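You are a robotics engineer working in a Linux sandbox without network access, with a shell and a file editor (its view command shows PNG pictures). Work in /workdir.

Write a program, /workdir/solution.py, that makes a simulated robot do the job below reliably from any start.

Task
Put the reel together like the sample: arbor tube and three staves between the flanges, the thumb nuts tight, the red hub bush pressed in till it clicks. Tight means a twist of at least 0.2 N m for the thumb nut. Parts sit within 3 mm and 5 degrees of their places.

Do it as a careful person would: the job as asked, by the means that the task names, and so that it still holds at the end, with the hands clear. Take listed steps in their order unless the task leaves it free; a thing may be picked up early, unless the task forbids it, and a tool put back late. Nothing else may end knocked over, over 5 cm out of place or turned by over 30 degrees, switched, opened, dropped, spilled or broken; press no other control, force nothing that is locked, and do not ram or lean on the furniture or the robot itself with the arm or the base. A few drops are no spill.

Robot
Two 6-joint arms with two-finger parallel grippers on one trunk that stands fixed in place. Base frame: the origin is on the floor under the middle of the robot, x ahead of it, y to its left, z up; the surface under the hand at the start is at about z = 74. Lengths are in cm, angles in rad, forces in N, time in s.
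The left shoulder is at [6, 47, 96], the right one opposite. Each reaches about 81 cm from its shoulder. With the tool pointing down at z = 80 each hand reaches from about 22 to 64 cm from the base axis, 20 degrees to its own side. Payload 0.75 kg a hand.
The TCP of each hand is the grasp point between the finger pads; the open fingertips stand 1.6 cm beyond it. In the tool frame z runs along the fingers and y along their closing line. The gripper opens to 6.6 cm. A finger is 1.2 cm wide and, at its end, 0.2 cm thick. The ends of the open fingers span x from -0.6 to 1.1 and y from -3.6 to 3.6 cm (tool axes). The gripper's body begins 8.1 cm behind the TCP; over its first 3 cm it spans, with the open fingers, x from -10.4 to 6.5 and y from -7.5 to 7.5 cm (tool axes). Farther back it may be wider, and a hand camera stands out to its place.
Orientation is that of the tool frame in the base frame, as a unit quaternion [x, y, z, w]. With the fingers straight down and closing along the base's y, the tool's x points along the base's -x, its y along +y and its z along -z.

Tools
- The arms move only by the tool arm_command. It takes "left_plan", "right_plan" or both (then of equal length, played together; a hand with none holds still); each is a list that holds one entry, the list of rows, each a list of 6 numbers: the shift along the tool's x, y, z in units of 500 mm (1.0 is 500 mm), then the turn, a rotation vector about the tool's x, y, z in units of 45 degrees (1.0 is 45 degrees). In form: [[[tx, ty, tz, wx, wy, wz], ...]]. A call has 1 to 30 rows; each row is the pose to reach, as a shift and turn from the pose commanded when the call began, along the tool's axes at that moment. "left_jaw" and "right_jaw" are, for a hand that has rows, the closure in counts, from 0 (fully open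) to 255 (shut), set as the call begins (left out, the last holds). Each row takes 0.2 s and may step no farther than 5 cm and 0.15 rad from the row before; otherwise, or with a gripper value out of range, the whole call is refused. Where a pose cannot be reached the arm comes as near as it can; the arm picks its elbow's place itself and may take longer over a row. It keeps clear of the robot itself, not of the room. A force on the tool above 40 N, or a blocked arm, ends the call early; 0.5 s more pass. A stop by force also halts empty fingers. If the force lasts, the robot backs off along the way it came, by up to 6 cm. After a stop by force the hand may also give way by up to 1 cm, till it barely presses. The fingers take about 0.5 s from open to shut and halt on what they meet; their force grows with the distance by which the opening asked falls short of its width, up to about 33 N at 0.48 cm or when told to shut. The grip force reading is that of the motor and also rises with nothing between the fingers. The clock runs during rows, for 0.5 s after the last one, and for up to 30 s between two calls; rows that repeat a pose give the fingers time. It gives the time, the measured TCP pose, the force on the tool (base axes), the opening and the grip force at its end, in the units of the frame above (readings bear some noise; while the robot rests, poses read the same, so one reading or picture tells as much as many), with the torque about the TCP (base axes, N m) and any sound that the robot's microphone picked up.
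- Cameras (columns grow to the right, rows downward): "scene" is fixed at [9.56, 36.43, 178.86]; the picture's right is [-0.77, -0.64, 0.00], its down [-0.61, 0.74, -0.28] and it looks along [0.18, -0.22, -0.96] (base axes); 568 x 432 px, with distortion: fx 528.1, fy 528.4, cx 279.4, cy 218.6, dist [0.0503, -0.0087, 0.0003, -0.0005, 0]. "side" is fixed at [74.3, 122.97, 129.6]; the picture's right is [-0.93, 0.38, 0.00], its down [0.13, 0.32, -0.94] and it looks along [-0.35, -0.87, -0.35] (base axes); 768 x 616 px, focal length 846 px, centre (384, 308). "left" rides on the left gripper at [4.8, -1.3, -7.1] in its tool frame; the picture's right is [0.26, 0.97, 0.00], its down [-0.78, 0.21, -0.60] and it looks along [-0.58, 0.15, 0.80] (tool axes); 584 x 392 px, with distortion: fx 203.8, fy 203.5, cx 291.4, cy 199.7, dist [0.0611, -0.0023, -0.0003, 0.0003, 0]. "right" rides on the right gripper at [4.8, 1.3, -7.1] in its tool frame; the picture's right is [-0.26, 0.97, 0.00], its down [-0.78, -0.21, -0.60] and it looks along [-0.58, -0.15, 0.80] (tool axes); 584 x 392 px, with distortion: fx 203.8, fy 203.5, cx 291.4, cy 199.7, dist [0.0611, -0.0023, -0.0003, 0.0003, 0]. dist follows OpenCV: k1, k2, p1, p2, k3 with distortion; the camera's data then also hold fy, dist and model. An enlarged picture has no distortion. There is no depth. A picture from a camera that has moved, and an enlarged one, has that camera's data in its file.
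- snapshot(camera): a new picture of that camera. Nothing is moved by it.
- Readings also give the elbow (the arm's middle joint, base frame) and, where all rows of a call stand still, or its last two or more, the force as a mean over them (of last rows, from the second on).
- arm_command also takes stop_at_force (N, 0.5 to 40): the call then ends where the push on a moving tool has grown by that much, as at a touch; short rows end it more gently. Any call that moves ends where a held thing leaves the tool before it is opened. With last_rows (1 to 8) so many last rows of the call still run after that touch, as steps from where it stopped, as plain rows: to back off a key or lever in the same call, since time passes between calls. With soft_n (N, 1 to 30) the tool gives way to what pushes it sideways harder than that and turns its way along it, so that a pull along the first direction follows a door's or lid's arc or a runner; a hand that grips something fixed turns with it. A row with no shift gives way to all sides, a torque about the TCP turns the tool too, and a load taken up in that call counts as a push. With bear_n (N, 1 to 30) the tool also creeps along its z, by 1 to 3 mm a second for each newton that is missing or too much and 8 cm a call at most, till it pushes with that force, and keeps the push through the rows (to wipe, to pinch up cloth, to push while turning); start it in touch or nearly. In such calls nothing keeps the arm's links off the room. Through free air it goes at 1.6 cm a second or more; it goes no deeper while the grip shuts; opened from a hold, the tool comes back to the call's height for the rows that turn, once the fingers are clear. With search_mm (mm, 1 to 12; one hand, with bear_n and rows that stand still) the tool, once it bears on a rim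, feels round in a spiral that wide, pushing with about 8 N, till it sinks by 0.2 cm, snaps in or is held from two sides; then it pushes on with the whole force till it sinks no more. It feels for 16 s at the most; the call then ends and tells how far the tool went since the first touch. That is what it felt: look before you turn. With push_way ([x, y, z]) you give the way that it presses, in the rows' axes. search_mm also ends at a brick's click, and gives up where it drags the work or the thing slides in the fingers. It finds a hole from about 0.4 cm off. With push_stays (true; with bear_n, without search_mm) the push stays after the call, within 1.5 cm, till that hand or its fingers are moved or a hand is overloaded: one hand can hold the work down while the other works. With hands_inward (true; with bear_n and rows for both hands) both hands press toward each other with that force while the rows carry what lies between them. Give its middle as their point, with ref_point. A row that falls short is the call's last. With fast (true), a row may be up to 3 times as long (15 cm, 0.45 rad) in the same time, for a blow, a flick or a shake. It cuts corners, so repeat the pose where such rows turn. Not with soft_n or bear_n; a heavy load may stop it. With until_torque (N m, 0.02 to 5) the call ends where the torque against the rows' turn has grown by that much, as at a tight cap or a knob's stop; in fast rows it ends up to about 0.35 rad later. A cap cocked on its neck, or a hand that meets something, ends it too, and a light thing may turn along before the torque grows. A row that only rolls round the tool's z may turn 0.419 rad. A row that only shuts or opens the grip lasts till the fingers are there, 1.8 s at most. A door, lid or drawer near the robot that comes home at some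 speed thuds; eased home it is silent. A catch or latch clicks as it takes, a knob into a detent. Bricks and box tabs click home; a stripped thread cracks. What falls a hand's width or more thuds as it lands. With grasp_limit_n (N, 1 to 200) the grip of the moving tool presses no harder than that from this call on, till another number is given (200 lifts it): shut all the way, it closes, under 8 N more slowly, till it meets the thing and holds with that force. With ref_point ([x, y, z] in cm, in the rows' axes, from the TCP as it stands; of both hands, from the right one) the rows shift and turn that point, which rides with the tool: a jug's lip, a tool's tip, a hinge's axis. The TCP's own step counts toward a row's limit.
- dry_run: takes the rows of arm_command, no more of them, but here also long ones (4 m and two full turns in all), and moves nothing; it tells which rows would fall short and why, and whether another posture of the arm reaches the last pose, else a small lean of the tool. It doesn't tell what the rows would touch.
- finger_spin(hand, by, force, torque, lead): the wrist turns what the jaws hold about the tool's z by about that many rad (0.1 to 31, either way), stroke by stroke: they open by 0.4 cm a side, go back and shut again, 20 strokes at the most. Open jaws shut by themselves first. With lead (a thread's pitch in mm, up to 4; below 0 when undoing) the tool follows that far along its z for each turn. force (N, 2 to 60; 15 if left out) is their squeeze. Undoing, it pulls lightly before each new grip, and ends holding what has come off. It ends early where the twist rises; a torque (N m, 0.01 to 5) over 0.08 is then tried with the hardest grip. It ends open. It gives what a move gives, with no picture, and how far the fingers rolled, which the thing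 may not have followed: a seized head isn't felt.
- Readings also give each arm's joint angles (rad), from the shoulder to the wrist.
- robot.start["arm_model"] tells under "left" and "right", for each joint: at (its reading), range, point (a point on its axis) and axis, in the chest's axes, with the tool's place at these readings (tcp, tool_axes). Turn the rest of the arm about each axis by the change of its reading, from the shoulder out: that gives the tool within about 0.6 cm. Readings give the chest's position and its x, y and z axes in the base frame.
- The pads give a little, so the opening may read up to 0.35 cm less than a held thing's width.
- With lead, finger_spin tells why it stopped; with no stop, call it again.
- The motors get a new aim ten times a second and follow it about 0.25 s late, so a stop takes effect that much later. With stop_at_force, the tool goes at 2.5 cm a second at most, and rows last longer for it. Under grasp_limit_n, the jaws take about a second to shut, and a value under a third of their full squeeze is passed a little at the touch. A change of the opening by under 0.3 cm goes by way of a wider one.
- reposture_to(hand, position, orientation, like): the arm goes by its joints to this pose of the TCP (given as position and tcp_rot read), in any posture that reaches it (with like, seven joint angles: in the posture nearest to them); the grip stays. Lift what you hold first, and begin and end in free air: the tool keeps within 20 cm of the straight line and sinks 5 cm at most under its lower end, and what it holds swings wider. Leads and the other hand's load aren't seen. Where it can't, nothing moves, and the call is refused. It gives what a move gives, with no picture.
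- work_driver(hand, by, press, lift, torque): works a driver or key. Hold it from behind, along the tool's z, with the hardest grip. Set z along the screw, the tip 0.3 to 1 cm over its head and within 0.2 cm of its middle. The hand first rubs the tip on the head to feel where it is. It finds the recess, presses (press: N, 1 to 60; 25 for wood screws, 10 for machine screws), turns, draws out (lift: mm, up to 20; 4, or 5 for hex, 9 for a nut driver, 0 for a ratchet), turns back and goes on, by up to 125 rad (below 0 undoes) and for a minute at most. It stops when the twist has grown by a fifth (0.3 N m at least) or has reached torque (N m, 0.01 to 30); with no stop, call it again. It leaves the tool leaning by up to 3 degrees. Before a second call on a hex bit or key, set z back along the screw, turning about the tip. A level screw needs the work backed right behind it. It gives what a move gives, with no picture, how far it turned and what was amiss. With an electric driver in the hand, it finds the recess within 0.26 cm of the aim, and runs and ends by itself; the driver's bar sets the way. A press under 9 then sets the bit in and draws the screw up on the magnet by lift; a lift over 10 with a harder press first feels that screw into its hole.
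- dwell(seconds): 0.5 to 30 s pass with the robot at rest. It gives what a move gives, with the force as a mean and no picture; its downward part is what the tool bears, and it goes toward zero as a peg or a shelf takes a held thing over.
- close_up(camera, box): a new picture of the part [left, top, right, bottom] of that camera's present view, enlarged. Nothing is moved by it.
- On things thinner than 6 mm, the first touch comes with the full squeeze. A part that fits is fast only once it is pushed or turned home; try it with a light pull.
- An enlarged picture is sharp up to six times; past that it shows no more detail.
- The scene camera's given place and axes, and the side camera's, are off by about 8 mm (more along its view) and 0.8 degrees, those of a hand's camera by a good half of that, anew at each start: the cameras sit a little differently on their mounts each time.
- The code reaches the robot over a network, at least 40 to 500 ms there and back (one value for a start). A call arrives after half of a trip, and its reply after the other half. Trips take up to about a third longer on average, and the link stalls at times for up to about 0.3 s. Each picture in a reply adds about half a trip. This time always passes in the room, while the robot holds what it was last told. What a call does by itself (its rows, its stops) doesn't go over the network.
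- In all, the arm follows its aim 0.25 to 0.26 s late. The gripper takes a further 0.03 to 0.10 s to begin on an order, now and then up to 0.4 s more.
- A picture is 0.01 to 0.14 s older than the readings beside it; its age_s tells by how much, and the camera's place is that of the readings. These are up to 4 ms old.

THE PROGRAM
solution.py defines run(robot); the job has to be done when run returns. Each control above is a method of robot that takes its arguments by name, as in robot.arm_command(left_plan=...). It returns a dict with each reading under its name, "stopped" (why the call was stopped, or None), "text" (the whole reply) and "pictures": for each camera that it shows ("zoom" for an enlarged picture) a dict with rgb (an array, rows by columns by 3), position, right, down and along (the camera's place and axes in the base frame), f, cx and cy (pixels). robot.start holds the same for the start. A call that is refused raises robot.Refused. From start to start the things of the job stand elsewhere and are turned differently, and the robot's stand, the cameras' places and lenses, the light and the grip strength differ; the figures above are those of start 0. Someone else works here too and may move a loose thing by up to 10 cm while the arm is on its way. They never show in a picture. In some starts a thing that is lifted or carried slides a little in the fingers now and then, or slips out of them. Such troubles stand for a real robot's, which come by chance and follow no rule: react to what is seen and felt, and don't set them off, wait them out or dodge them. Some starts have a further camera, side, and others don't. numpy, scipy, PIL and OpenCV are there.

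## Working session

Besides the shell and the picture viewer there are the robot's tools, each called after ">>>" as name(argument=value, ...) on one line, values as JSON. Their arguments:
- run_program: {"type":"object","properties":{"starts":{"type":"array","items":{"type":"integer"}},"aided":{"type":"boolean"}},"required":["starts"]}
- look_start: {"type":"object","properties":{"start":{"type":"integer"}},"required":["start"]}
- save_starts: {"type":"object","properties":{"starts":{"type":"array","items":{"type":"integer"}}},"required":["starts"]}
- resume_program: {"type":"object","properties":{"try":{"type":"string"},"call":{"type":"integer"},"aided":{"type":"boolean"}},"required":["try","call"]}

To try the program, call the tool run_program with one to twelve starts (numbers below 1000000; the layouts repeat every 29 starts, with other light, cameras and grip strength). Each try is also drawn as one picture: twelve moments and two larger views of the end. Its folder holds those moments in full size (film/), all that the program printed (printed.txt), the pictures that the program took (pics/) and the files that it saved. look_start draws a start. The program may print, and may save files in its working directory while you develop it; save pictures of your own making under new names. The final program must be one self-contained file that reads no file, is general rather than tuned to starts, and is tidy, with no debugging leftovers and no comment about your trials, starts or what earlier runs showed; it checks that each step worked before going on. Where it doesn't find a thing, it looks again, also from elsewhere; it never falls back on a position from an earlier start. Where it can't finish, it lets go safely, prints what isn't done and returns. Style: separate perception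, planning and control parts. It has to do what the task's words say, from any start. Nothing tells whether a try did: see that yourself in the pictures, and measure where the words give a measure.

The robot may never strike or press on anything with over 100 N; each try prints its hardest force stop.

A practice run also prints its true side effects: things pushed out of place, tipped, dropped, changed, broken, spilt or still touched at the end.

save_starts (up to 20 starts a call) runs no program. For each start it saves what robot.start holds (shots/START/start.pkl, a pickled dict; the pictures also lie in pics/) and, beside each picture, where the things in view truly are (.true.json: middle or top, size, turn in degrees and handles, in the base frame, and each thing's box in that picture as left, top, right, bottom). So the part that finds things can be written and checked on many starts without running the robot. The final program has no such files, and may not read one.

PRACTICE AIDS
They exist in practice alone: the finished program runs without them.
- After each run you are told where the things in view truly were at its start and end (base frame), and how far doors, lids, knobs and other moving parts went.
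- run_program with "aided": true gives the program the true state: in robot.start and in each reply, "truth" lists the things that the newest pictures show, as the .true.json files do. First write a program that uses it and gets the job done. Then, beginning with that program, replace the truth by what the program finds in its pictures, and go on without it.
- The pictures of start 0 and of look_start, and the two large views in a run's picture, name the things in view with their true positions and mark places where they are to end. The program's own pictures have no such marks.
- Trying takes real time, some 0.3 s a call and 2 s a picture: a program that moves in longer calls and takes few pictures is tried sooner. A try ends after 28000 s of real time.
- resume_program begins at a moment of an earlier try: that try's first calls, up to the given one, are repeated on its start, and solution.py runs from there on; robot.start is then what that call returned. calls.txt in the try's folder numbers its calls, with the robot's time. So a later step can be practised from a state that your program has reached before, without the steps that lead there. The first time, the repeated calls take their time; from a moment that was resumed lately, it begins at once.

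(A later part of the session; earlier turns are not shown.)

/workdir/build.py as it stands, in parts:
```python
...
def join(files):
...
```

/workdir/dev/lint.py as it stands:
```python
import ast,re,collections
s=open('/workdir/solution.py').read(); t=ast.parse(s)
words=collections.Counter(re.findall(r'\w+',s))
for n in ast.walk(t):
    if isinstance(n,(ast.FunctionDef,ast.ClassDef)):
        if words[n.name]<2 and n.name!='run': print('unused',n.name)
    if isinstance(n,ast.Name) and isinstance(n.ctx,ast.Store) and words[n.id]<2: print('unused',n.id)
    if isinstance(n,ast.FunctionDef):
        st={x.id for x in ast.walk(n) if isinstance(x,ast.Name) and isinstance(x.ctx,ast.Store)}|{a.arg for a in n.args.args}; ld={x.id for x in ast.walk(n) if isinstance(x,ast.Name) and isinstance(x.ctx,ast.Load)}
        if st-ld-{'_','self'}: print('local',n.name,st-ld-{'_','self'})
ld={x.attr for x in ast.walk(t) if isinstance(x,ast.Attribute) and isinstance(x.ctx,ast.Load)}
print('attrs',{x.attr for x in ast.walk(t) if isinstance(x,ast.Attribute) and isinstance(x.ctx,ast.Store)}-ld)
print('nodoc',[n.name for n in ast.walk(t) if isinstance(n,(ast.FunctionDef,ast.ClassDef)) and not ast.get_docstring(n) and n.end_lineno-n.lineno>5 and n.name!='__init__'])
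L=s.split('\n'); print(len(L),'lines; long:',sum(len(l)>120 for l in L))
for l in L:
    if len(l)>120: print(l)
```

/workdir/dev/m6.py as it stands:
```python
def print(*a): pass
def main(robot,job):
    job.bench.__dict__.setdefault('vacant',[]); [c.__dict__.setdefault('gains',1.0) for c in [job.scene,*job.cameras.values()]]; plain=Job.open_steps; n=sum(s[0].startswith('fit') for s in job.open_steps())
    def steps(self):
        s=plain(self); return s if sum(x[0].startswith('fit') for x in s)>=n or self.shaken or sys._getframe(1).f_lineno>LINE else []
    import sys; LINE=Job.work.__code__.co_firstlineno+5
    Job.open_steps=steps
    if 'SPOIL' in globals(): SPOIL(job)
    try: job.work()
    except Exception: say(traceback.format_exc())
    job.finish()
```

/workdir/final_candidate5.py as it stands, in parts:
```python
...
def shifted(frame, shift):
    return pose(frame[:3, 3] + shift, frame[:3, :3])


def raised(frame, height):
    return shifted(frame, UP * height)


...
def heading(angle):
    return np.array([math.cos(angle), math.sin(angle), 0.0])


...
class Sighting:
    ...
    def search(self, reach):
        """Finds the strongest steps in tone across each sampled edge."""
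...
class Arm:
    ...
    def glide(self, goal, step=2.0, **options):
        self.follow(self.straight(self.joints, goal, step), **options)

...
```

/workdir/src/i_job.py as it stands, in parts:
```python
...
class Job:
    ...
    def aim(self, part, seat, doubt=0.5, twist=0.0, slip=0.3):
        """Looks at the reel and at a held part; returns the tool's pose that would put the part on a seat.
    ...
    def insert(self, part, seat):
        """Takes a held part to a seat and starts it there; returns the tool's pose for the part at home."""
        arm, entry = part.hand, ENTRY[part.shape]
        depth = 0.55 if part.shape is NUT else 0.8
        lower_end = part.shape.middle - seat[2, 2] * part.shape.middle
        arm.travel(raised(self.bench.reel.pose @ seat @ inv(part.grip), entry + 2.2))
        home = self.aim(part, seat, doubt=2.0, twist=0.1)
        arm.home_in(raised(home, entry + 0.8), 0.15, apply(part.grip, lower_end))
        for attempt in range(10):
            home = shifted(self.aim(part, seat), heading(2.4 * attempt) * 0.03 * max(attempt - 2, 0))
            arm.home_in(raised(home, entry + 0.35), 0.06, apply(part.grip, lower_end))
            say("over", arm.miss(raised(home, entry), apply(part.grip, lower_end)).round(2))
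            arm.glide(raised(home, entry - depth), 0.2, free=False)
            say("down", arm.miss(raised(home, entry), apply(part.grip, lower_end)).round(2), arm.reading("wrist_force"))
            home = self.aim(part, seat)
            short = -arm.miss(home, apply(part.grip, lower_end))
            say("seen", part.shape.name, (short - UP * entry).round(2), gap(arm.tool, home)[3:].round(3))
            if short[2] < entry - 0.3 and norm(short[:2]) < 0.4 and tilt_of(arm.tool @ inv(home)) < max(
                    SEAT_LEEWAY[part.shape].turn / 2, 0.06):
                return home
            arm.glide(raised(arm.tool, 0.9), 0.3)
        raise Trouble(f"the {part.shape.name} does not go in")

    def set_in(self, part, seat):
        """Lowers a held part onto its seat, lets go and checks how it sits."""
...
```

```bash
cd /workdir && cat > /tmp/st.py <<'E'
import glob,re,collections
H=collections.defaultdict(collections.Counter)
for f in sorted(glob.glob('runs/04[0-9]*/log.txt')+glob.glob('runs/057*/log.txt')):
    cur=None;n=0
    for l in open(f):
        m=re.search(r'\] seen ([a-z ]+?) \[',l)
        if m: cur=m.group(1); n+=1
        elif 'CHECKPOINT' in l or 'RESULT' in l:
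            if cur:
                H[cur][n]+=1
                if n>=5: print(f,cur,n)
            cur=None;n=0
for k,v in H.items(): print(k,sorted(v.items()))
E
python /tmp/st.py; ./L runs/057_start337 | sed -n '/^\[8[0-9]\]/p;/^\[9[0-5]\]/p;/^\[20[0-9]\]/p;/^\[22[0-9]\]/p' | cut -c1-170
```

```text
runs/040_start226/log.txt thumb nut 5
runs/046_start258/log.txt thumb nut 6
runs/057_start331/log.txt hub bush 7
runs/057_start336/log.txt thumb nut 5
runs/057_start337/log.txt thumb nut 5
runs/057_start342/log.txt thumb nut 6
runs/057_start343/log.txt thumb nut 5
runs/057_start343/log.txt hub bush 7
runs/057_start347/log.txt thumb nut 5
arbor tube [(1, 24)]
stave [(1, 64), (2, 4), (3, 2)]
upper flange [(1, 19), (2, 3)]
thumb nut [(1, 30), (2, 14), (3, 6), (4, 2), (5, 5), (6, 2)]
hub bush [(1, 10), (2, 2), (3, 1), (4, 2), (7, 2)]
[82] v19 refresh arbor tube 0.91 [-0.04 -0.02 0.05 -0. -0. -0. ]
[85] grasp miss [-0.03 -0.04 -0.04]
[86] width 3.32 3.6 32.6
[88] TROUBLE the arbor tube has slipped out
[89] CHECKPOINT 9 True
[90] STOP arm_command stopped in row 1 (right hand): the held thing left the tool; the commanded pose is now the measured one
[90] TROUBLE a move stopped in row 1 (right hand): the held thing left the tool; the commanded pose is now the measured one
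[91] CHECKPOINT 9 True
[92] sync right True [-0.02 -0.02 -0. -0. 0. -0. ]
[200] v61 refresh upper flange 0.89 [ 0.01 -0.02 0.03 -0. 0. -0. ]
[201] grasp miss [ 0.01 0.06 -0.02]
[202] width 4.56 4.5 33.3
[205] v62 reel 0.87 [-0.003 0.025 -0.016 -0.003 -0.002 0.003] [0.92, 0.95, 0.81, 0.87, 0.78]
[206] STOP arm_command stopped in row 15 (left hand): the held thing left the tool; the commanded pose is now the measured one
[206] EXTRA arm_command {'heard': 'thud'}
[206] TROUBLE a move stopped in row 15 (left hand): the held thing left the tool; the commanded pose is now the measured one
[207] CHECKPOINT 5 True
[208] sync left True [ 0.01 0.22 -0.04 0. 0. 0. ]
[220] find thumb nut [ 34. -39. 75.] 0.65 0.0
[221] find thumb nut [ 41. -29. 75.] 0.66 0.0
[222] find thumb nut [ 36. -29. 75.] 0.68 0.0
[222] STOCK [('ange', 37.8, -7.5, 74.8, 0.0), ('ange', 48.3, 20.9, 74.4, 0.0), ('bush', 30.0, 6.9, 75.2, 0.0), (' nut', 36.7, -29.1, 75.2, 0.0), (' nut', 41.4, -28.9, 75.
[224] v67 refresh upper flange 0.92 [-0.29 -0. 0.09 -0. 0. -0.01]
[227] v68 refresh upper flange 0.92 [ 0.01 -0.02 -0.01 0. 0. -0. ]
[227] grasp miss [-0.04 -0.01 -0.02]
[228] width 4.58 4.5 33.3
[229] STOP arm_command stopped in row 6 (left hand): the held thing left the tool; the commanded pose is now the measured one
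[229] TROUBLE a move stopped in row 6 (left hand): the held thing left the tool; the commanded pose is now the measured one
```

```bash
cd /workdir && for s in 331 343; do ./L runs/057_start$s | tac | awk '/width/{c++} c<1' | tac | grep -v " reel " | cut -c1-110 | head -n 44; done; grep -n "def insert" -A 28 src/*.py | grep -n "say\|note" 
```

```text
[573] v149 grip 0.90 [ 0.046 0.034 0.088 -0.002 -0.023 0. ]
[577] v151 grip 0.88 [-0.007 -0. 0.001 0. 0.003 -0. ]
[582] over [-0.03 0. -0.42]
[583] down [-0.13 0.15 0.25] [4.2, -5.8, 5.7]
[584] v153 grip 0.86 [ 0.03 -0.003 -0.056 -0.005 0.01 -0. ]
[584] seen hub bush [ 0.1 -0.18 -0.19] [ 0.001 -0.006 0.004]
[586] v155 grip 0.88 [-0.024 0.001 0.046 0.002 -0.008 0. ]
[587] over [ 0.02 0.02 -0.47]
[588] down [-0.08 0.14 0.25] [-0.5, 1.2, 3.3]
[589] v157 grip 0.86 [ 0.025 -0.001 -0.052 -0.004 0.01 -0. ]
[589] seen hub bush [ 0.08 -0.16 -0.19] [ 0.003 -0.005 0.004]
[591] v159 grip 0.89 [-0.02 0.002 0.052 0.002 -0.014 0. ]
[597] over [ 0.08 0.1 -0.52]
[598] down [-0.06 0.15 0.21] [-2.8, 4.0, 1.5]
[599] v161 grip 0.87 [ 0.022 -0.002 -0.055 -0.003 0.014 0. ]
[599] seen hub bush [ 0.08 -0.21 -0.15] [ 0.006 0. -0.002]
[601] v163 grip 0.90 [-0.022 0.001 0.044 0.004 -0.008 0. ]
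[603] over [ 0.01 -0.04 -0.24]
[604] down [-0.05 0.04 0.31] [-1.2, 3.7, -0.4]
[605] v165 grip 0.88 [ 0.022 0.001 -0.045 -0.003 0.008 -0. ]
[605] seen hub bush [ 0.04 -0.1 -0.23] [ 0.002 -0.003 0.001]
[607] v167 grip 0.89 [-0.027 -0.001 0.053 0.003 -0.01 0. ]
[613] over [-0. 0.06 -0.75]
[614] down [-0.11 0.29 0.17] [2.4, -3.9, 6.1]
[615] v169 grip 0.89 [ 0.032 -0.002 -0.061 -0.004 0.016 -0. ]
[615] seen hub bush [ 0.01 -0.33 -0.09] [-0.003 -0.002 0.004]
[617] v171 grip 0.89 [-0.029 0.004 0.055 0.003 -0.016 0. ]
[621] over [ 0.01 -0.03 -0.23]
[622] down [-0.05 0.03 0.22] [-3.4, 7.8, 1.7]
[623] v173 grip 0.85 [ 0.019 -0.002 -0.045 -0.003 0.01 -0. ]
[623] seen hub bush [ 0.1 -0.16 -0.19] [ 0.006 -0.003 0.005]
[625] v175 grip 0.89 [-0.02 -0.003 0.045 0.003 -0.01 0. ]
[629] over [ 0.01 -0.06 -0.22]
[630] down [-0.11 0.07 0.45] [-2.7, 5.3, -1.8]
[631] v177 grip 0.90 [ 0.027 0.001 -0.061 -0.004 0.012 0. ]
[631] seen hub bush [ 0.07 0.03 -0.35] [ 0.007 -0.002 0.002]
[632] home [-0.02 -0.06 -0.2 ] [-4.7, 7.4, -0.1]
[638] v179 seat hub bush 0.81 [ 0.034 0.04 0.181 -0.003 0. 0. ] gain 0.43
[639] CHECKPOINT 1 False
[641] centre [ 0. 0.02 -2.15]
[644] EXTRA arm_command {'heard': 'snap'}
[645] press 8 [37.08 -4.95 84.68] [0.1, -1.2, 6.0] 3.1
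[650] v182 seat hub bush 0.95 [ 0.002 0.025 0.072 0.003 -0.001 -0. ] gain 0.48
[651] RESULT []
[657] v166 grip 0.91 [ 0.029 0.002 -0.065 -0.002 0.001 -0. ]
[660] v168 grip 0.93 [ 0.008 -0.004 -0.019 -0. 0.005 0. ]
[666] over [-0.13 0.33 -0.71]
[667] down [-0.13 0.24 0.02] [0.0, 0.2, 1.0]
[668] v170 grip 0.91 [-0.001 0.001 0.002 -0.001 -0.003 0. ]
[668] seen hub bush [ 0.29 -0.24 -0.05] [-0.015 -0.014 0.002]
[670] v172 grip 0.91 [-0.007 0.001 0.014 0. -0. -0. ]
[676] over [ 0.08 0.04 -0.29]
[677] down [-0.1 0.27 0.02] [-1.3, 1.9, 2.3]
[678] v174 grip 0.92 [ 0.007 -0.001 -0.014 -0.001 0.001 0. ]
[678] seen hub bush [ 0.27 -0.21 -0.04] [-0.009 -0.005 -0.003]
[680] v176 grip 0.92 [-0.009 0.001 0.019 0. -0.003 0. ]
[683] over [ 0. -0.03 -0.31]
[684] down [0. 0.16 0.06] [1.4, -4.4, 5.5]
[685] v178 grip 0.93 [ 0.008 -0.002 -0.014 0. 0.003 -0. ]
[685] seen hub bush [ 0.14 -0.09 -0.11] [-0.006 -0.002 -0.002]
[687] v180 grip 0.92 [-0.001 0.001 0.002 0.001 -0.001 0. ]
[693] over [-0.08 0.07 -0.3 ]
[694] down [ 0.03 0.13 -0.04] [-0.6, 2.1, 0.8]
[695] v182 grip 0.92 [ 0.002 0. -0.01 -0.001 0.001 0. ]
[695] seen hub bush [ 0.21 -0.25 0.08] [-0.013 -0.007 -0.001]
[697] v184 grip 0.92 [-0.004 0. 0.014 0.002 -0.001 -0. ]
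[703] over [-0.03 -0.02 -0.38]
[704] down [-0. 0.11 0.16] [-0.9, 0.6, 3.8]
[705] v186 grip 0.93 [ 0. 0.003 -0.002 -0.002 0. 0. ]
[705] seen hub bush [ 0.04 -0.09 -0.18] [-0.007 -0.001 0. ]
[707] v188 grip 0.90 [ 0.002 -0.003 -0. 0.002 0.001 -0. ]
[713] over [-0.04 0.15 -0.61]
[714] down [-0.12 0.09 -0.01] [-4.5, 6.5, -0.6]
[715] v190 grip 0.93 [ 0.002 -0.001 -0.006 -0.001 0.001 0. ]
[715] seen hub bush [ 0.29 -0.07 -0.03] [-0.002 -0.003 0.004]
[717] v192 grip 0.92 [-0.001 0. 0.003 0.001 -0.001 -0. ]
[720] over [ 0.02 -0.01 -0.31]
[721] down [0.05 0.11 0.76] [1.1, -2.8, -0.4]
[722] v194 grip 0.89 [-0.014 0.004 0.02 -0.003 -0.006 -0. ]
[722] seen hub bush [ 0.06 -0.01 -0.77] [-0.004 -0.005 -0.001]
[723] EXTRA arm_command {'heard': 'snap'}
[723] home [ 0.08 0.06 -0.09] [-0.6, -0.2, 4.5]
[729] v196 seat hub bush 0.96 [ 0.063 0.052 0.083 -0.003 -0.003 -0. ] gain 0.45
[730] RESULT []
12:src/i_job.py-274-            say("over", arm.miss(raised(home, entry), apply(part.grip, lower_end)).round(2))
14:src/i_job.py-276-            say("down", arm.miss(raised(home, entry), apply(part.grip, lower_end)).round(2), arm.reading("wrist_force"))
17:src/i_job.py-279-            say("seen", part.shape.name, (short - UP * entry).round(2), gap(arm.tool, home)[3:].round(3))
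```

```bash
cd /workdir && cat > /tmp/st.py <<'E'
import glob,re,collections
import numpy as np
for f in sorted(glob.glob('runs/04[0-9]*/log.txt')+glob.glob('runs/057*/log.txt')):
    cur=None;S=[];o=None
    for l in open(f):
        m=re.search(r'\] over \[([^]]*)\]',l)
        if m: o=np.array(m.group(1).split(),float)
        m=re.search(r'\] seen ([a-z ]+?) \[([^]]*)\]',l)
        if m: cur=m.group(1); S.append((o,np.array(m.group(2).split(),float)))
        elif 'CHECKPOINT' in l or 'RESULT' in l:
            if cur and len(S)>=3:
                print(f[5:17],cur,' | '.join('%d,%d>%d,%d,%d'%(*(-o[:2]*100).round(),*(s*100).round()) for o,s in S))
            cur=None;S=[]
E
python /tmp/st.py
```

```text
040_start215 thumb nut 4,0>10,11,6 | -11,-10>14,0,3 | -6,-6>14,-1,-1 | -2,3>-6,1,-79
040_start223 thumb nut 1,2>-5,7,-7 | 3,1>-12,3,-46 | -2,-1>-4,8,-64
040_start226 thumb nut 0,-1>0,2,3 | -1,-3>2,13,2 | 2,-5>0,11,-3 | -2,-2>0,12,-4 | 0,-4>-11,3,-51
040_start229 thumb nut -3,-5>10,9,-16 | -2,-5>9,9,-22 | -3,-7>5,7,-56
046_start233 thumb nut 5,-2>8,2,9 | -2,4>12,8,9 | -4,0>14,8,7 | -2,-6>-12,1,-58
046_start248 hub bush -94,175>-79,123,-4 | -77,115>-50,73,-2 | -162,265>-174,284,71 | 3,-5>1,6,-76
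046_start251 stave 6,1>48,23,-4 | -2,-5>42,22,-4 | -1,3>-2,-1,-87
046_start258 thumb nut -3,2>5,32,2 | -4,0>2,12,-18 | 1,-1>5,14,-17 | 4,-3>8,17,-16 | 4,0>4,12,-19 | -3,-2>-2,8,-71
046_start258 hub bush 3,-2>18,-19,-19 | 3,1>13,-23,-16 | -8,-1>11,-16,-51
057_start331 hub bush 3,0>10,-18,-19 | -2,-2>8,-16,-19 | -8,-10>8,-21,-15 | -1,4>4,-10,-23 | 0,-6>1,-33,-9 | -1,3>10,-16,-19 | -1,6>7,3,-35
057_start336 thumb nut 2,-3>-1,13,-18 | 4,4>4,12,-12 | 0,0>3,8,-25 | 1,4>3,11,-15 | 1,-4>-9,-3,-52
057_start337 thumb nut -6,0>2,12,-13 | -2,0>24,26,5 | -3,1>11,14,-8 | 4,0>23,22,-3 | 5,-3>1,5,-64
057_start338 thumb nut 1,1>-2,-5,0 | 4,9>6,10,-8 | -4,8>-4,-2,-53
057_start339 thumb nut -1,-2>1,4,-24 | 2,-7>-1,8,-12 | 5,3>-3,1,-58
057_start341 thumb nut 7,13>24,8,3 | 5,2>18,13,0 | 1,-2>-4,7,-63
057_start342 thumb nut 0,6>19,16,8 | 1,2>18,8,10 | 3,0>23,13,11 | 4,4>26,17,4 | -5,1>2,-1,-11 | -1,-5>4,-5,-73
057_start343 thumb nut 0,-4>-5,-4,-27 | -1,-4>-1,11,3 | -3,0>13,35,7 | -3,-2>8,31,7 | -5,-2>-7,-8,-71
057_start343 hub bush 13,-33>29,-24,-5 | -8,-4>27,-21,-4 | 0,3>14,-9,-11 | 8,-7>21,-25,8 | 3,2>4,-9,-18 | 4,-15>29,-7,-3 | -2,1>6,-1,-77
057_start345 hub bush 4,-8>10,-17,-26 | 3,0>0,-27,-9 | -2,-1>9,-18,-24 | -2,5>4,-7,-89
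057_start347 stave 21,6>23,40,2 | 0,3>15,38,4 | -8,0>-7,9,-81
057_start347 thumb nut 3,-15>32,5,4 | 3,-3>24,2,3 | -4,4>4,5,-13 | -3,-1>4,3,-11 | -10,-4>1,-1,-80
057_start347 thumb nut -4,-2>27,16,0 | 4,2>22,10,-4 | 5,-1>-2,-2,-53
```

```bash
cd /workdir && sed -n 262,285p src/i_job.py && cat > /tmp/e.py <<'E'
import re
p='/workdir/src/i_job.py'
s=open(p).read()
a='''        for attempt in range(10):
            home = shifted(self.aim(part, seat), heading(2.4 * attempt) * 0.03 * max(attempt - 2, 0))
'''
b='''        drift = np.zeros(3)
        for attempt in range(10):
            probe = heading(2.4 * attempt) * 0.03 * max(attempt - 2, 0)
            home = shifted(self.aim(part, seat), probe - drift)
'''
assert a in s; s=s.replace(a,b)
a='''                return home
            arm.glide(raised(arm.tool, 0.9), 0.3)
'''
b='''                return home
            # The soft arm strays a little on its way down, and much the same way each time.
            drift += np.clip(0.4 * (short - probe), -0.07, 0.07) * [1, 1, 0]
            arm.glide(raised(arm.tool, 0.9), 0.3)
'''
assert a in s; s=s.replace(a,b)
open(p,'w').write(s)
E
python /tmp/e.py; cat build.py; for s in 331 343 342 337; do echo $s; ./L runs/057_start$s | grep "CHECKPOINT\|seen" | awk '{printf "%s %s; ", $1, ($2=="seen"?$3:"CK")}'; echo; ls runs/057_start$s | grep ck_ | tr '\n' ' '; echo; done
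```

```text
    def insert(self, part, seat):
        """Takes a held part to a seat and starts it there; returns the tool's pose for the part at home."""
        arm, entry = part.hand, ENTRY[part.shape]
        depth = 0.55 if part.shape is NUT else 0.8
        lower_end = part.shape.middle - seat[2, 2] * part.shape.middle
        arm.travel(raised(self.bench.reel.pose @ seat @ inv(part.grip), entry + 2.2))
        home = self.aim(part, seat, doubt=2.0, twist=0.1)
        arm.home_in(raised(home, entry + 0.8), 0.15, apply(part.grip, lower_end))
        for attempt in range(10):
            home = shifted(self.aim(part, seat), heading(2.4 * attempt) * 0.03 * max(attempt - 2, 0))
            arm.home_in(raised(home, entry + 0.35), 0.06, apply(part.grip, lower_end))
            say("over", arm.miss(raised(home, entry), apply(part.grip, lower_end)).round(2))
            arm.glide(raised(home, entry - depth), 0.2, free=False)
            say("down", arm.miss(raised(home, entry), apply(part.grip, lower_end)).round(2), arm.reading("wrist_force"))
            home = self.aim(part, seat)
            short = -arm.miss(home, apply(part.grip, lower_end))
            say("seen", part.shape.name, (short - UP * entry).round(2), gap(arm.tool, home)[3:].round(3))
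            if short[2] < entry - 0.3 and norm(short[:2]) < 0.4 and tilt_of(arm.tool @ inv(home)) < max(
                    SEAT_LEEWAY[part.shape].turn / 2, 0.06):
                return home
            arm.glide(raised(arm.tool, 0.9), 0.3)
        raise Trouble(f"the {part.shape.name} does not go in")

import sys,re,glob,base64,zlib
def join(files):
    out=[]
    for f in files:
        if f.endswith('.pkl'):
            out.append('RESUME=%r\nRESUME_AT=%s'%(base64.b64encode(zlib.compress(open(f,'rb').read())),re.search(r'ck_(\d+)',f)[1])); continue
        s=open(f).read()
        s=re.sub(r'^from [a-z]_\w+ import \*\n','',s,flags=re.M)
        out.append(s.strip('\n'))
    return '\n\n\n'.join(out)+'\n'
s=join(sorted(glob.glob('/workdir/src/?_*.py'))+sys.argv[1:])
if not sys.argv[1:]: s=re.sub(r'^ *(say|show|note|truth|checkpoint)\(.*\n','',s,flags=re.M)
compile(s,'solution.py','exec')
open('/workdir/solution.py','w').write(s)
331
[1] CK; [89] arbor; [96] CK; [111] stave; [121] CK; [140] stave; [150] CK; [175] stave; [185] CK; [208] upper; [215] CK; [232] thumb; [240] thumb; [311] CK; [329] thumb; [335] thumb; [409] CK; [426] thumb; [498] CK; [519] CK; [541] CK; [563] CK; [584] hub; [589] hub; [599] hub; [605] hub; [615] hub; [623] hub; [631] hub; [639] CK; 
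ck_1.pkl ck_121.pkl ck_150.pkl ck_185.pkl ck_215.pkl ck_311.pkl ck_409.pkl ck_498.pkl ck_519.pkl ck_541.pkl ck_563.pkl ck_639.pkl ck_96.pkl 
343
[1] CK; [101] arbor; [108] CK; [127] stave; [137] CK; [157] stave; [167] CK; [170] CK; [212] stave; [222] CK; [248] upper; [256] upper; [263] CK; [284] thumb; [292] thumb; [299] thumb; [304] thumb; [309] thumb; [387] CK; [406] thumb; [411] thumb; [480] CK; [501] thumb; [573] CK; [598] CK; [621] CK; [646] CK; [668] hub; [678] hub; [685] hub; [695] hub; [705] hub; [715] hub; [722] hub; 
ck_1.pkl ck_108.pkl ck_137.pkl ck_167.pkl ck_170.pkl ck_222.pkl ck_263.pkl ck_387.pkl ck_480.pkl ck_573.pkl ck_598.pkl ck_621.pkl ck_646.pkl 
342
[1] CK; [107] arbor; [114] CK; [137] stave; [147] CK; [166] stave; [176] CK; [197] stave; [207] CK; [234] upper; [242] upper; [249] CK; [268] thumb; [278] thumb; [349] CK; [372] thumb; [444] CK; [486] thumb; [495] thumb; [502] thumb; [508] thumb; [515] thumb; [523] thumb; [592] CK; [613] CK; [637] CK; [657] CK; [682] hub; 
ck_1.pkl ck_114.pkl ck_147.pkl ck_176.pkl ck_207.pkl ck_249.pkl ck_349.pkl ck_444.pkl ck_592.pkl ck_613.pkl ck_637.pkl ck_657.pkl 
337
[1] CK; [89] CK; [91] CK; [110] CK; [125] stave; [135] CK; [154] stave; [164] CK; [184] stave; [194] CK; [207] CK; [230] CK; [266] upper; [273] CK; [297] thumb; [371] CK; [374] CK; [408] thumb; [414] thumb; [423] thumb; [428] thumb; [437] thumb; [504] CK; [552] thumb; [623] CK; [640] CK; [663] CK; [687] CK; [711] hub; [719] CK; 
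ck_1.pkl ck_110.pkl ck_135.pkl ck_164.pkl ck_194.pkl ck_207.pkl ck_230.pkl ck_273.pkl ck_371.pkl ck_374.pkl ck_504.pkl ck_623.pkl ck_640.pkl ck_663.pkl ck_687.pkl ck_719.pkl ck_89.pkl ck_91.pkl 
```

```bash
cd /workdir && python build.py dev/devkit.py dev/m6.py runs/057_start331/ck_563.pkl
```

```text
(no output)
```

>>> resume_program(try="057_start331", call=563)

```text
start 331: the program ran to its end; ended at 1232 s after 45 calls; force stops 0; side effects: none; picture: runs/058_start331/film.png
truly, at the start (base frame, cm): lower reel flange middle [52.0, -0.6, 78.6], turned -94.0 degrees; arbor tube middle [37.0, -18.7, 77.6], turned -57.0 degrees; upper reel flange middle [50.8, 28.8, 75.3], turned -54.0 degrees; barrel stave middle [48.0, -16.7, 77.0], turned 97.0 degrees; barrel stave middle [62.6, -15.4, 77.0], turned -82.0 degrees; barrel stave middle [57.9, -33.4, 77.0], turned 112.0 degrees; hub bush middle [33.8, 21.4, 75.2], turned -75.0 degrees; thumb nut middle [44.3, -26.8, 75.2], turned -91.0 degrees; thumb nut middle [33.7, -27.6, 75.2], turned -97.0 degrees; thumb nut middle [41.2, -32.4, 75.2], turned -105.0 degrees
truly, at the end (base frame, cm): lower reel flange middle [37.2, -4.8, 78.6], turned -98.0 degrees; arbor tube middle [37.2, -4.8, 78.1], turned -49.0 degrees; upper reel flange middle [37.2, -4.8, 82.1], turned -98.0 degrees; barrel stave middle [35.5, -0.6, 77.9], turned 112.0 degrees; barrel stave middle [41.8, -5.5, 77.9], turned -9.0 degrees; barrel stave middle [34.4, -8.5, 77.9], turned -127.0 degrees; hub bush middle [37.2, -4.8, 83.3], turned -83.0 degrees; thumb nut middle [35.3, -0.2, 83.0], turned -103.0 degrees; thumb nut middle [34.2, -8.8, 83.0], turned -121.0 degrees; thumb nut middle [42.2, -5.5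, 83.0], turned -95.0 degrees
```

```bash
cd /workdir && ./L | grep "runs\|over\|seen\|TROUBLE\|RESULT\|snap"; python build.py dev/devkit.py dev/m6.py runs/057_start342/ck_444.pkl
```

```text
/workdir/runs/058_start331
[588] over [-0.03 -0.01 -0.41]
[590] seen hub bush [ 0.11 -0.18 -0.21] [ 0.004 -0.005 0.003]
[598] over [ 0.02 -0.05 -0.32]
[600] seen hub bush [ 0.09 -0.07 -0.46] [ 0.003 -0.005 0.004]
[601] EXTRA arm_command {'heard': 'snap'}
[608] RESULT []
```

>>> resume_program(try="057_start342", call=444)

```text
start 342: the program ran to its end; ended at 1111 s after 115 calls; force stops 0; side effects: none; picture: runs/059_start342/film.png
truly, at the start (base frame, cm): lower reel flange middle [48.5, -8.9, 78.6], turned -81.0 degrees; arbor tube middle [30.4, -12.3, 77.6], turned 87.0 degrees; upper reel flange middle [47.5, 17.6, 75.3], turned -60.0 degrees; barrel stave middle [48.3, -25.7, 77.0], turned -72.0 degrees; barrel stave middle [61.8, -24.1, 77.0], turned -93.0 degrees; barrel stave middle [37.4, -41.8, 77.0], turned -103.0 degrees; hub bush middle [28.3, 1.4, 75.2], turned -62.0 degrees; thumb nut middle [36.6, -30.9, 75.2], turned -60.0 degrees; thumb nut middle [25.8, -27.0, 75.2], turned -107.0 degrees; thumb nut middle [25.4, -36.6, 75.2], turned -76.0 degrees
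truly, at the end (base frame, cm): lower reel flange middle [38.8, -8.6, 78.6], turned -79.0 degrees; arbor tube middle [38.9, -8.6, 78.0], turned 67.0 degrees; upper reel flange middle [38.9, -8.5, 82.1], turned -79.0 degrees; barrel stave middle [37.4, -13.0, 77.9], turned -109.0 degrees; barrel stave middle [35.8, -5.2, 77.9], turned 132.0 degrees; barrel stave middle [43.3, -7.7, 77.9], turned 11.0 degrees; hub bush middle [28.3, 1.4, 75.2], turned -62.0 degrees; thumb nut middle [43.7, -7.6, 83.0], turned -64.0 degrees; thumb nut middle [35.5, -4.9, 83.0], turned -103.0 degrees; thumb nut middle [37.3, -13.4, 83.0], turned -91.0 degrees
```

```bash
cd /workdir && ./L | grep "runs\|over\|seen\|TROUBLE\|RESULT\|snap"; cp final_candidate5.py solution.py
```

```text
/workdir/runs/059_start342
[484] over [-0. 0.11 -0.34]
[486] seen thumb nut [-0. -0.08 -0.74] [ 0.003 -0.004 0.002]
[559] RESULT ['fasten the thumb nut', 'fasten the thumb nut', 'fasten the thumb nut', 'fit the hub bush']
```

```bash
cd /workdir && python build.py && python dev/lint.py; cp solution.py final_candidate6.py; rm -rf src_bak7; cp -r src src_bak7; diff final_candidate5.py final_candidate6.py; grep -n "open(\|pickle\|truth\|imwrite\|say(\|show(\|note(" solution.py; grep -n "#" solution.py | grep -v "=====" | cut -c1-150
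```

```text
local hides {'eye'}
local hides {'eye'}
attrs set()
nodoc ['edges']
2309 lines; long: 0
2120a2121
>         drift = np.zeros(3)
2122c2123,2124
<             home = shifted(self.aim(part, seat), heading(2.4 * attempt) * 0.03 * max(attempt - 2, 0))
---
>             probe = heading(2.4 * attempt) * 0.03 * max(attempt - 2, 0)
>             home = shifted(self.aim(part, seat), probe - drift)
2129a2132,2133
>             # The soft arm strays a little on its way down, and much the same way each time.
>             drift += np.clip(0.4 * (short - probe), -0.07, 0.07) * [1, 1, 0]
17:# Geometry
105:# Shapes of the parts
313:# Where the parts go on the lower flange, in the order of assembly.
320:# Height of a part over its seat where it first meets the reel.
323:# How far off its seat a part may be and count as fitted; nuts and the bush stand proud till they are fastened.
330:# Perception: fitting shapes to the edges in pictures
645:# Model of the arms and hands
657:# One finger in the tool frame, with y counted from its pad.
668:# The upper front edge of the robot's stand, in x and z.
839:# Perception: finding parts
1090:# Perception: the cameras and the state of the bench
1394:        # A stave looks much the same when it is moved along its own arc.
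1403:# Planning
1671:# Control: one arm
1861:# Control: the job
1865:# Twist read at the wrist for a tight nut: the 0.2 N m asked for, the wrist's own friction and a margin.
1867:# Tries in a row that may fail to bring the job any further.
2090:            # The rim of the socket looks much like the tube's lower end.
2132:            # The soft arm strays a little on its way down, and much the same way each time.
```

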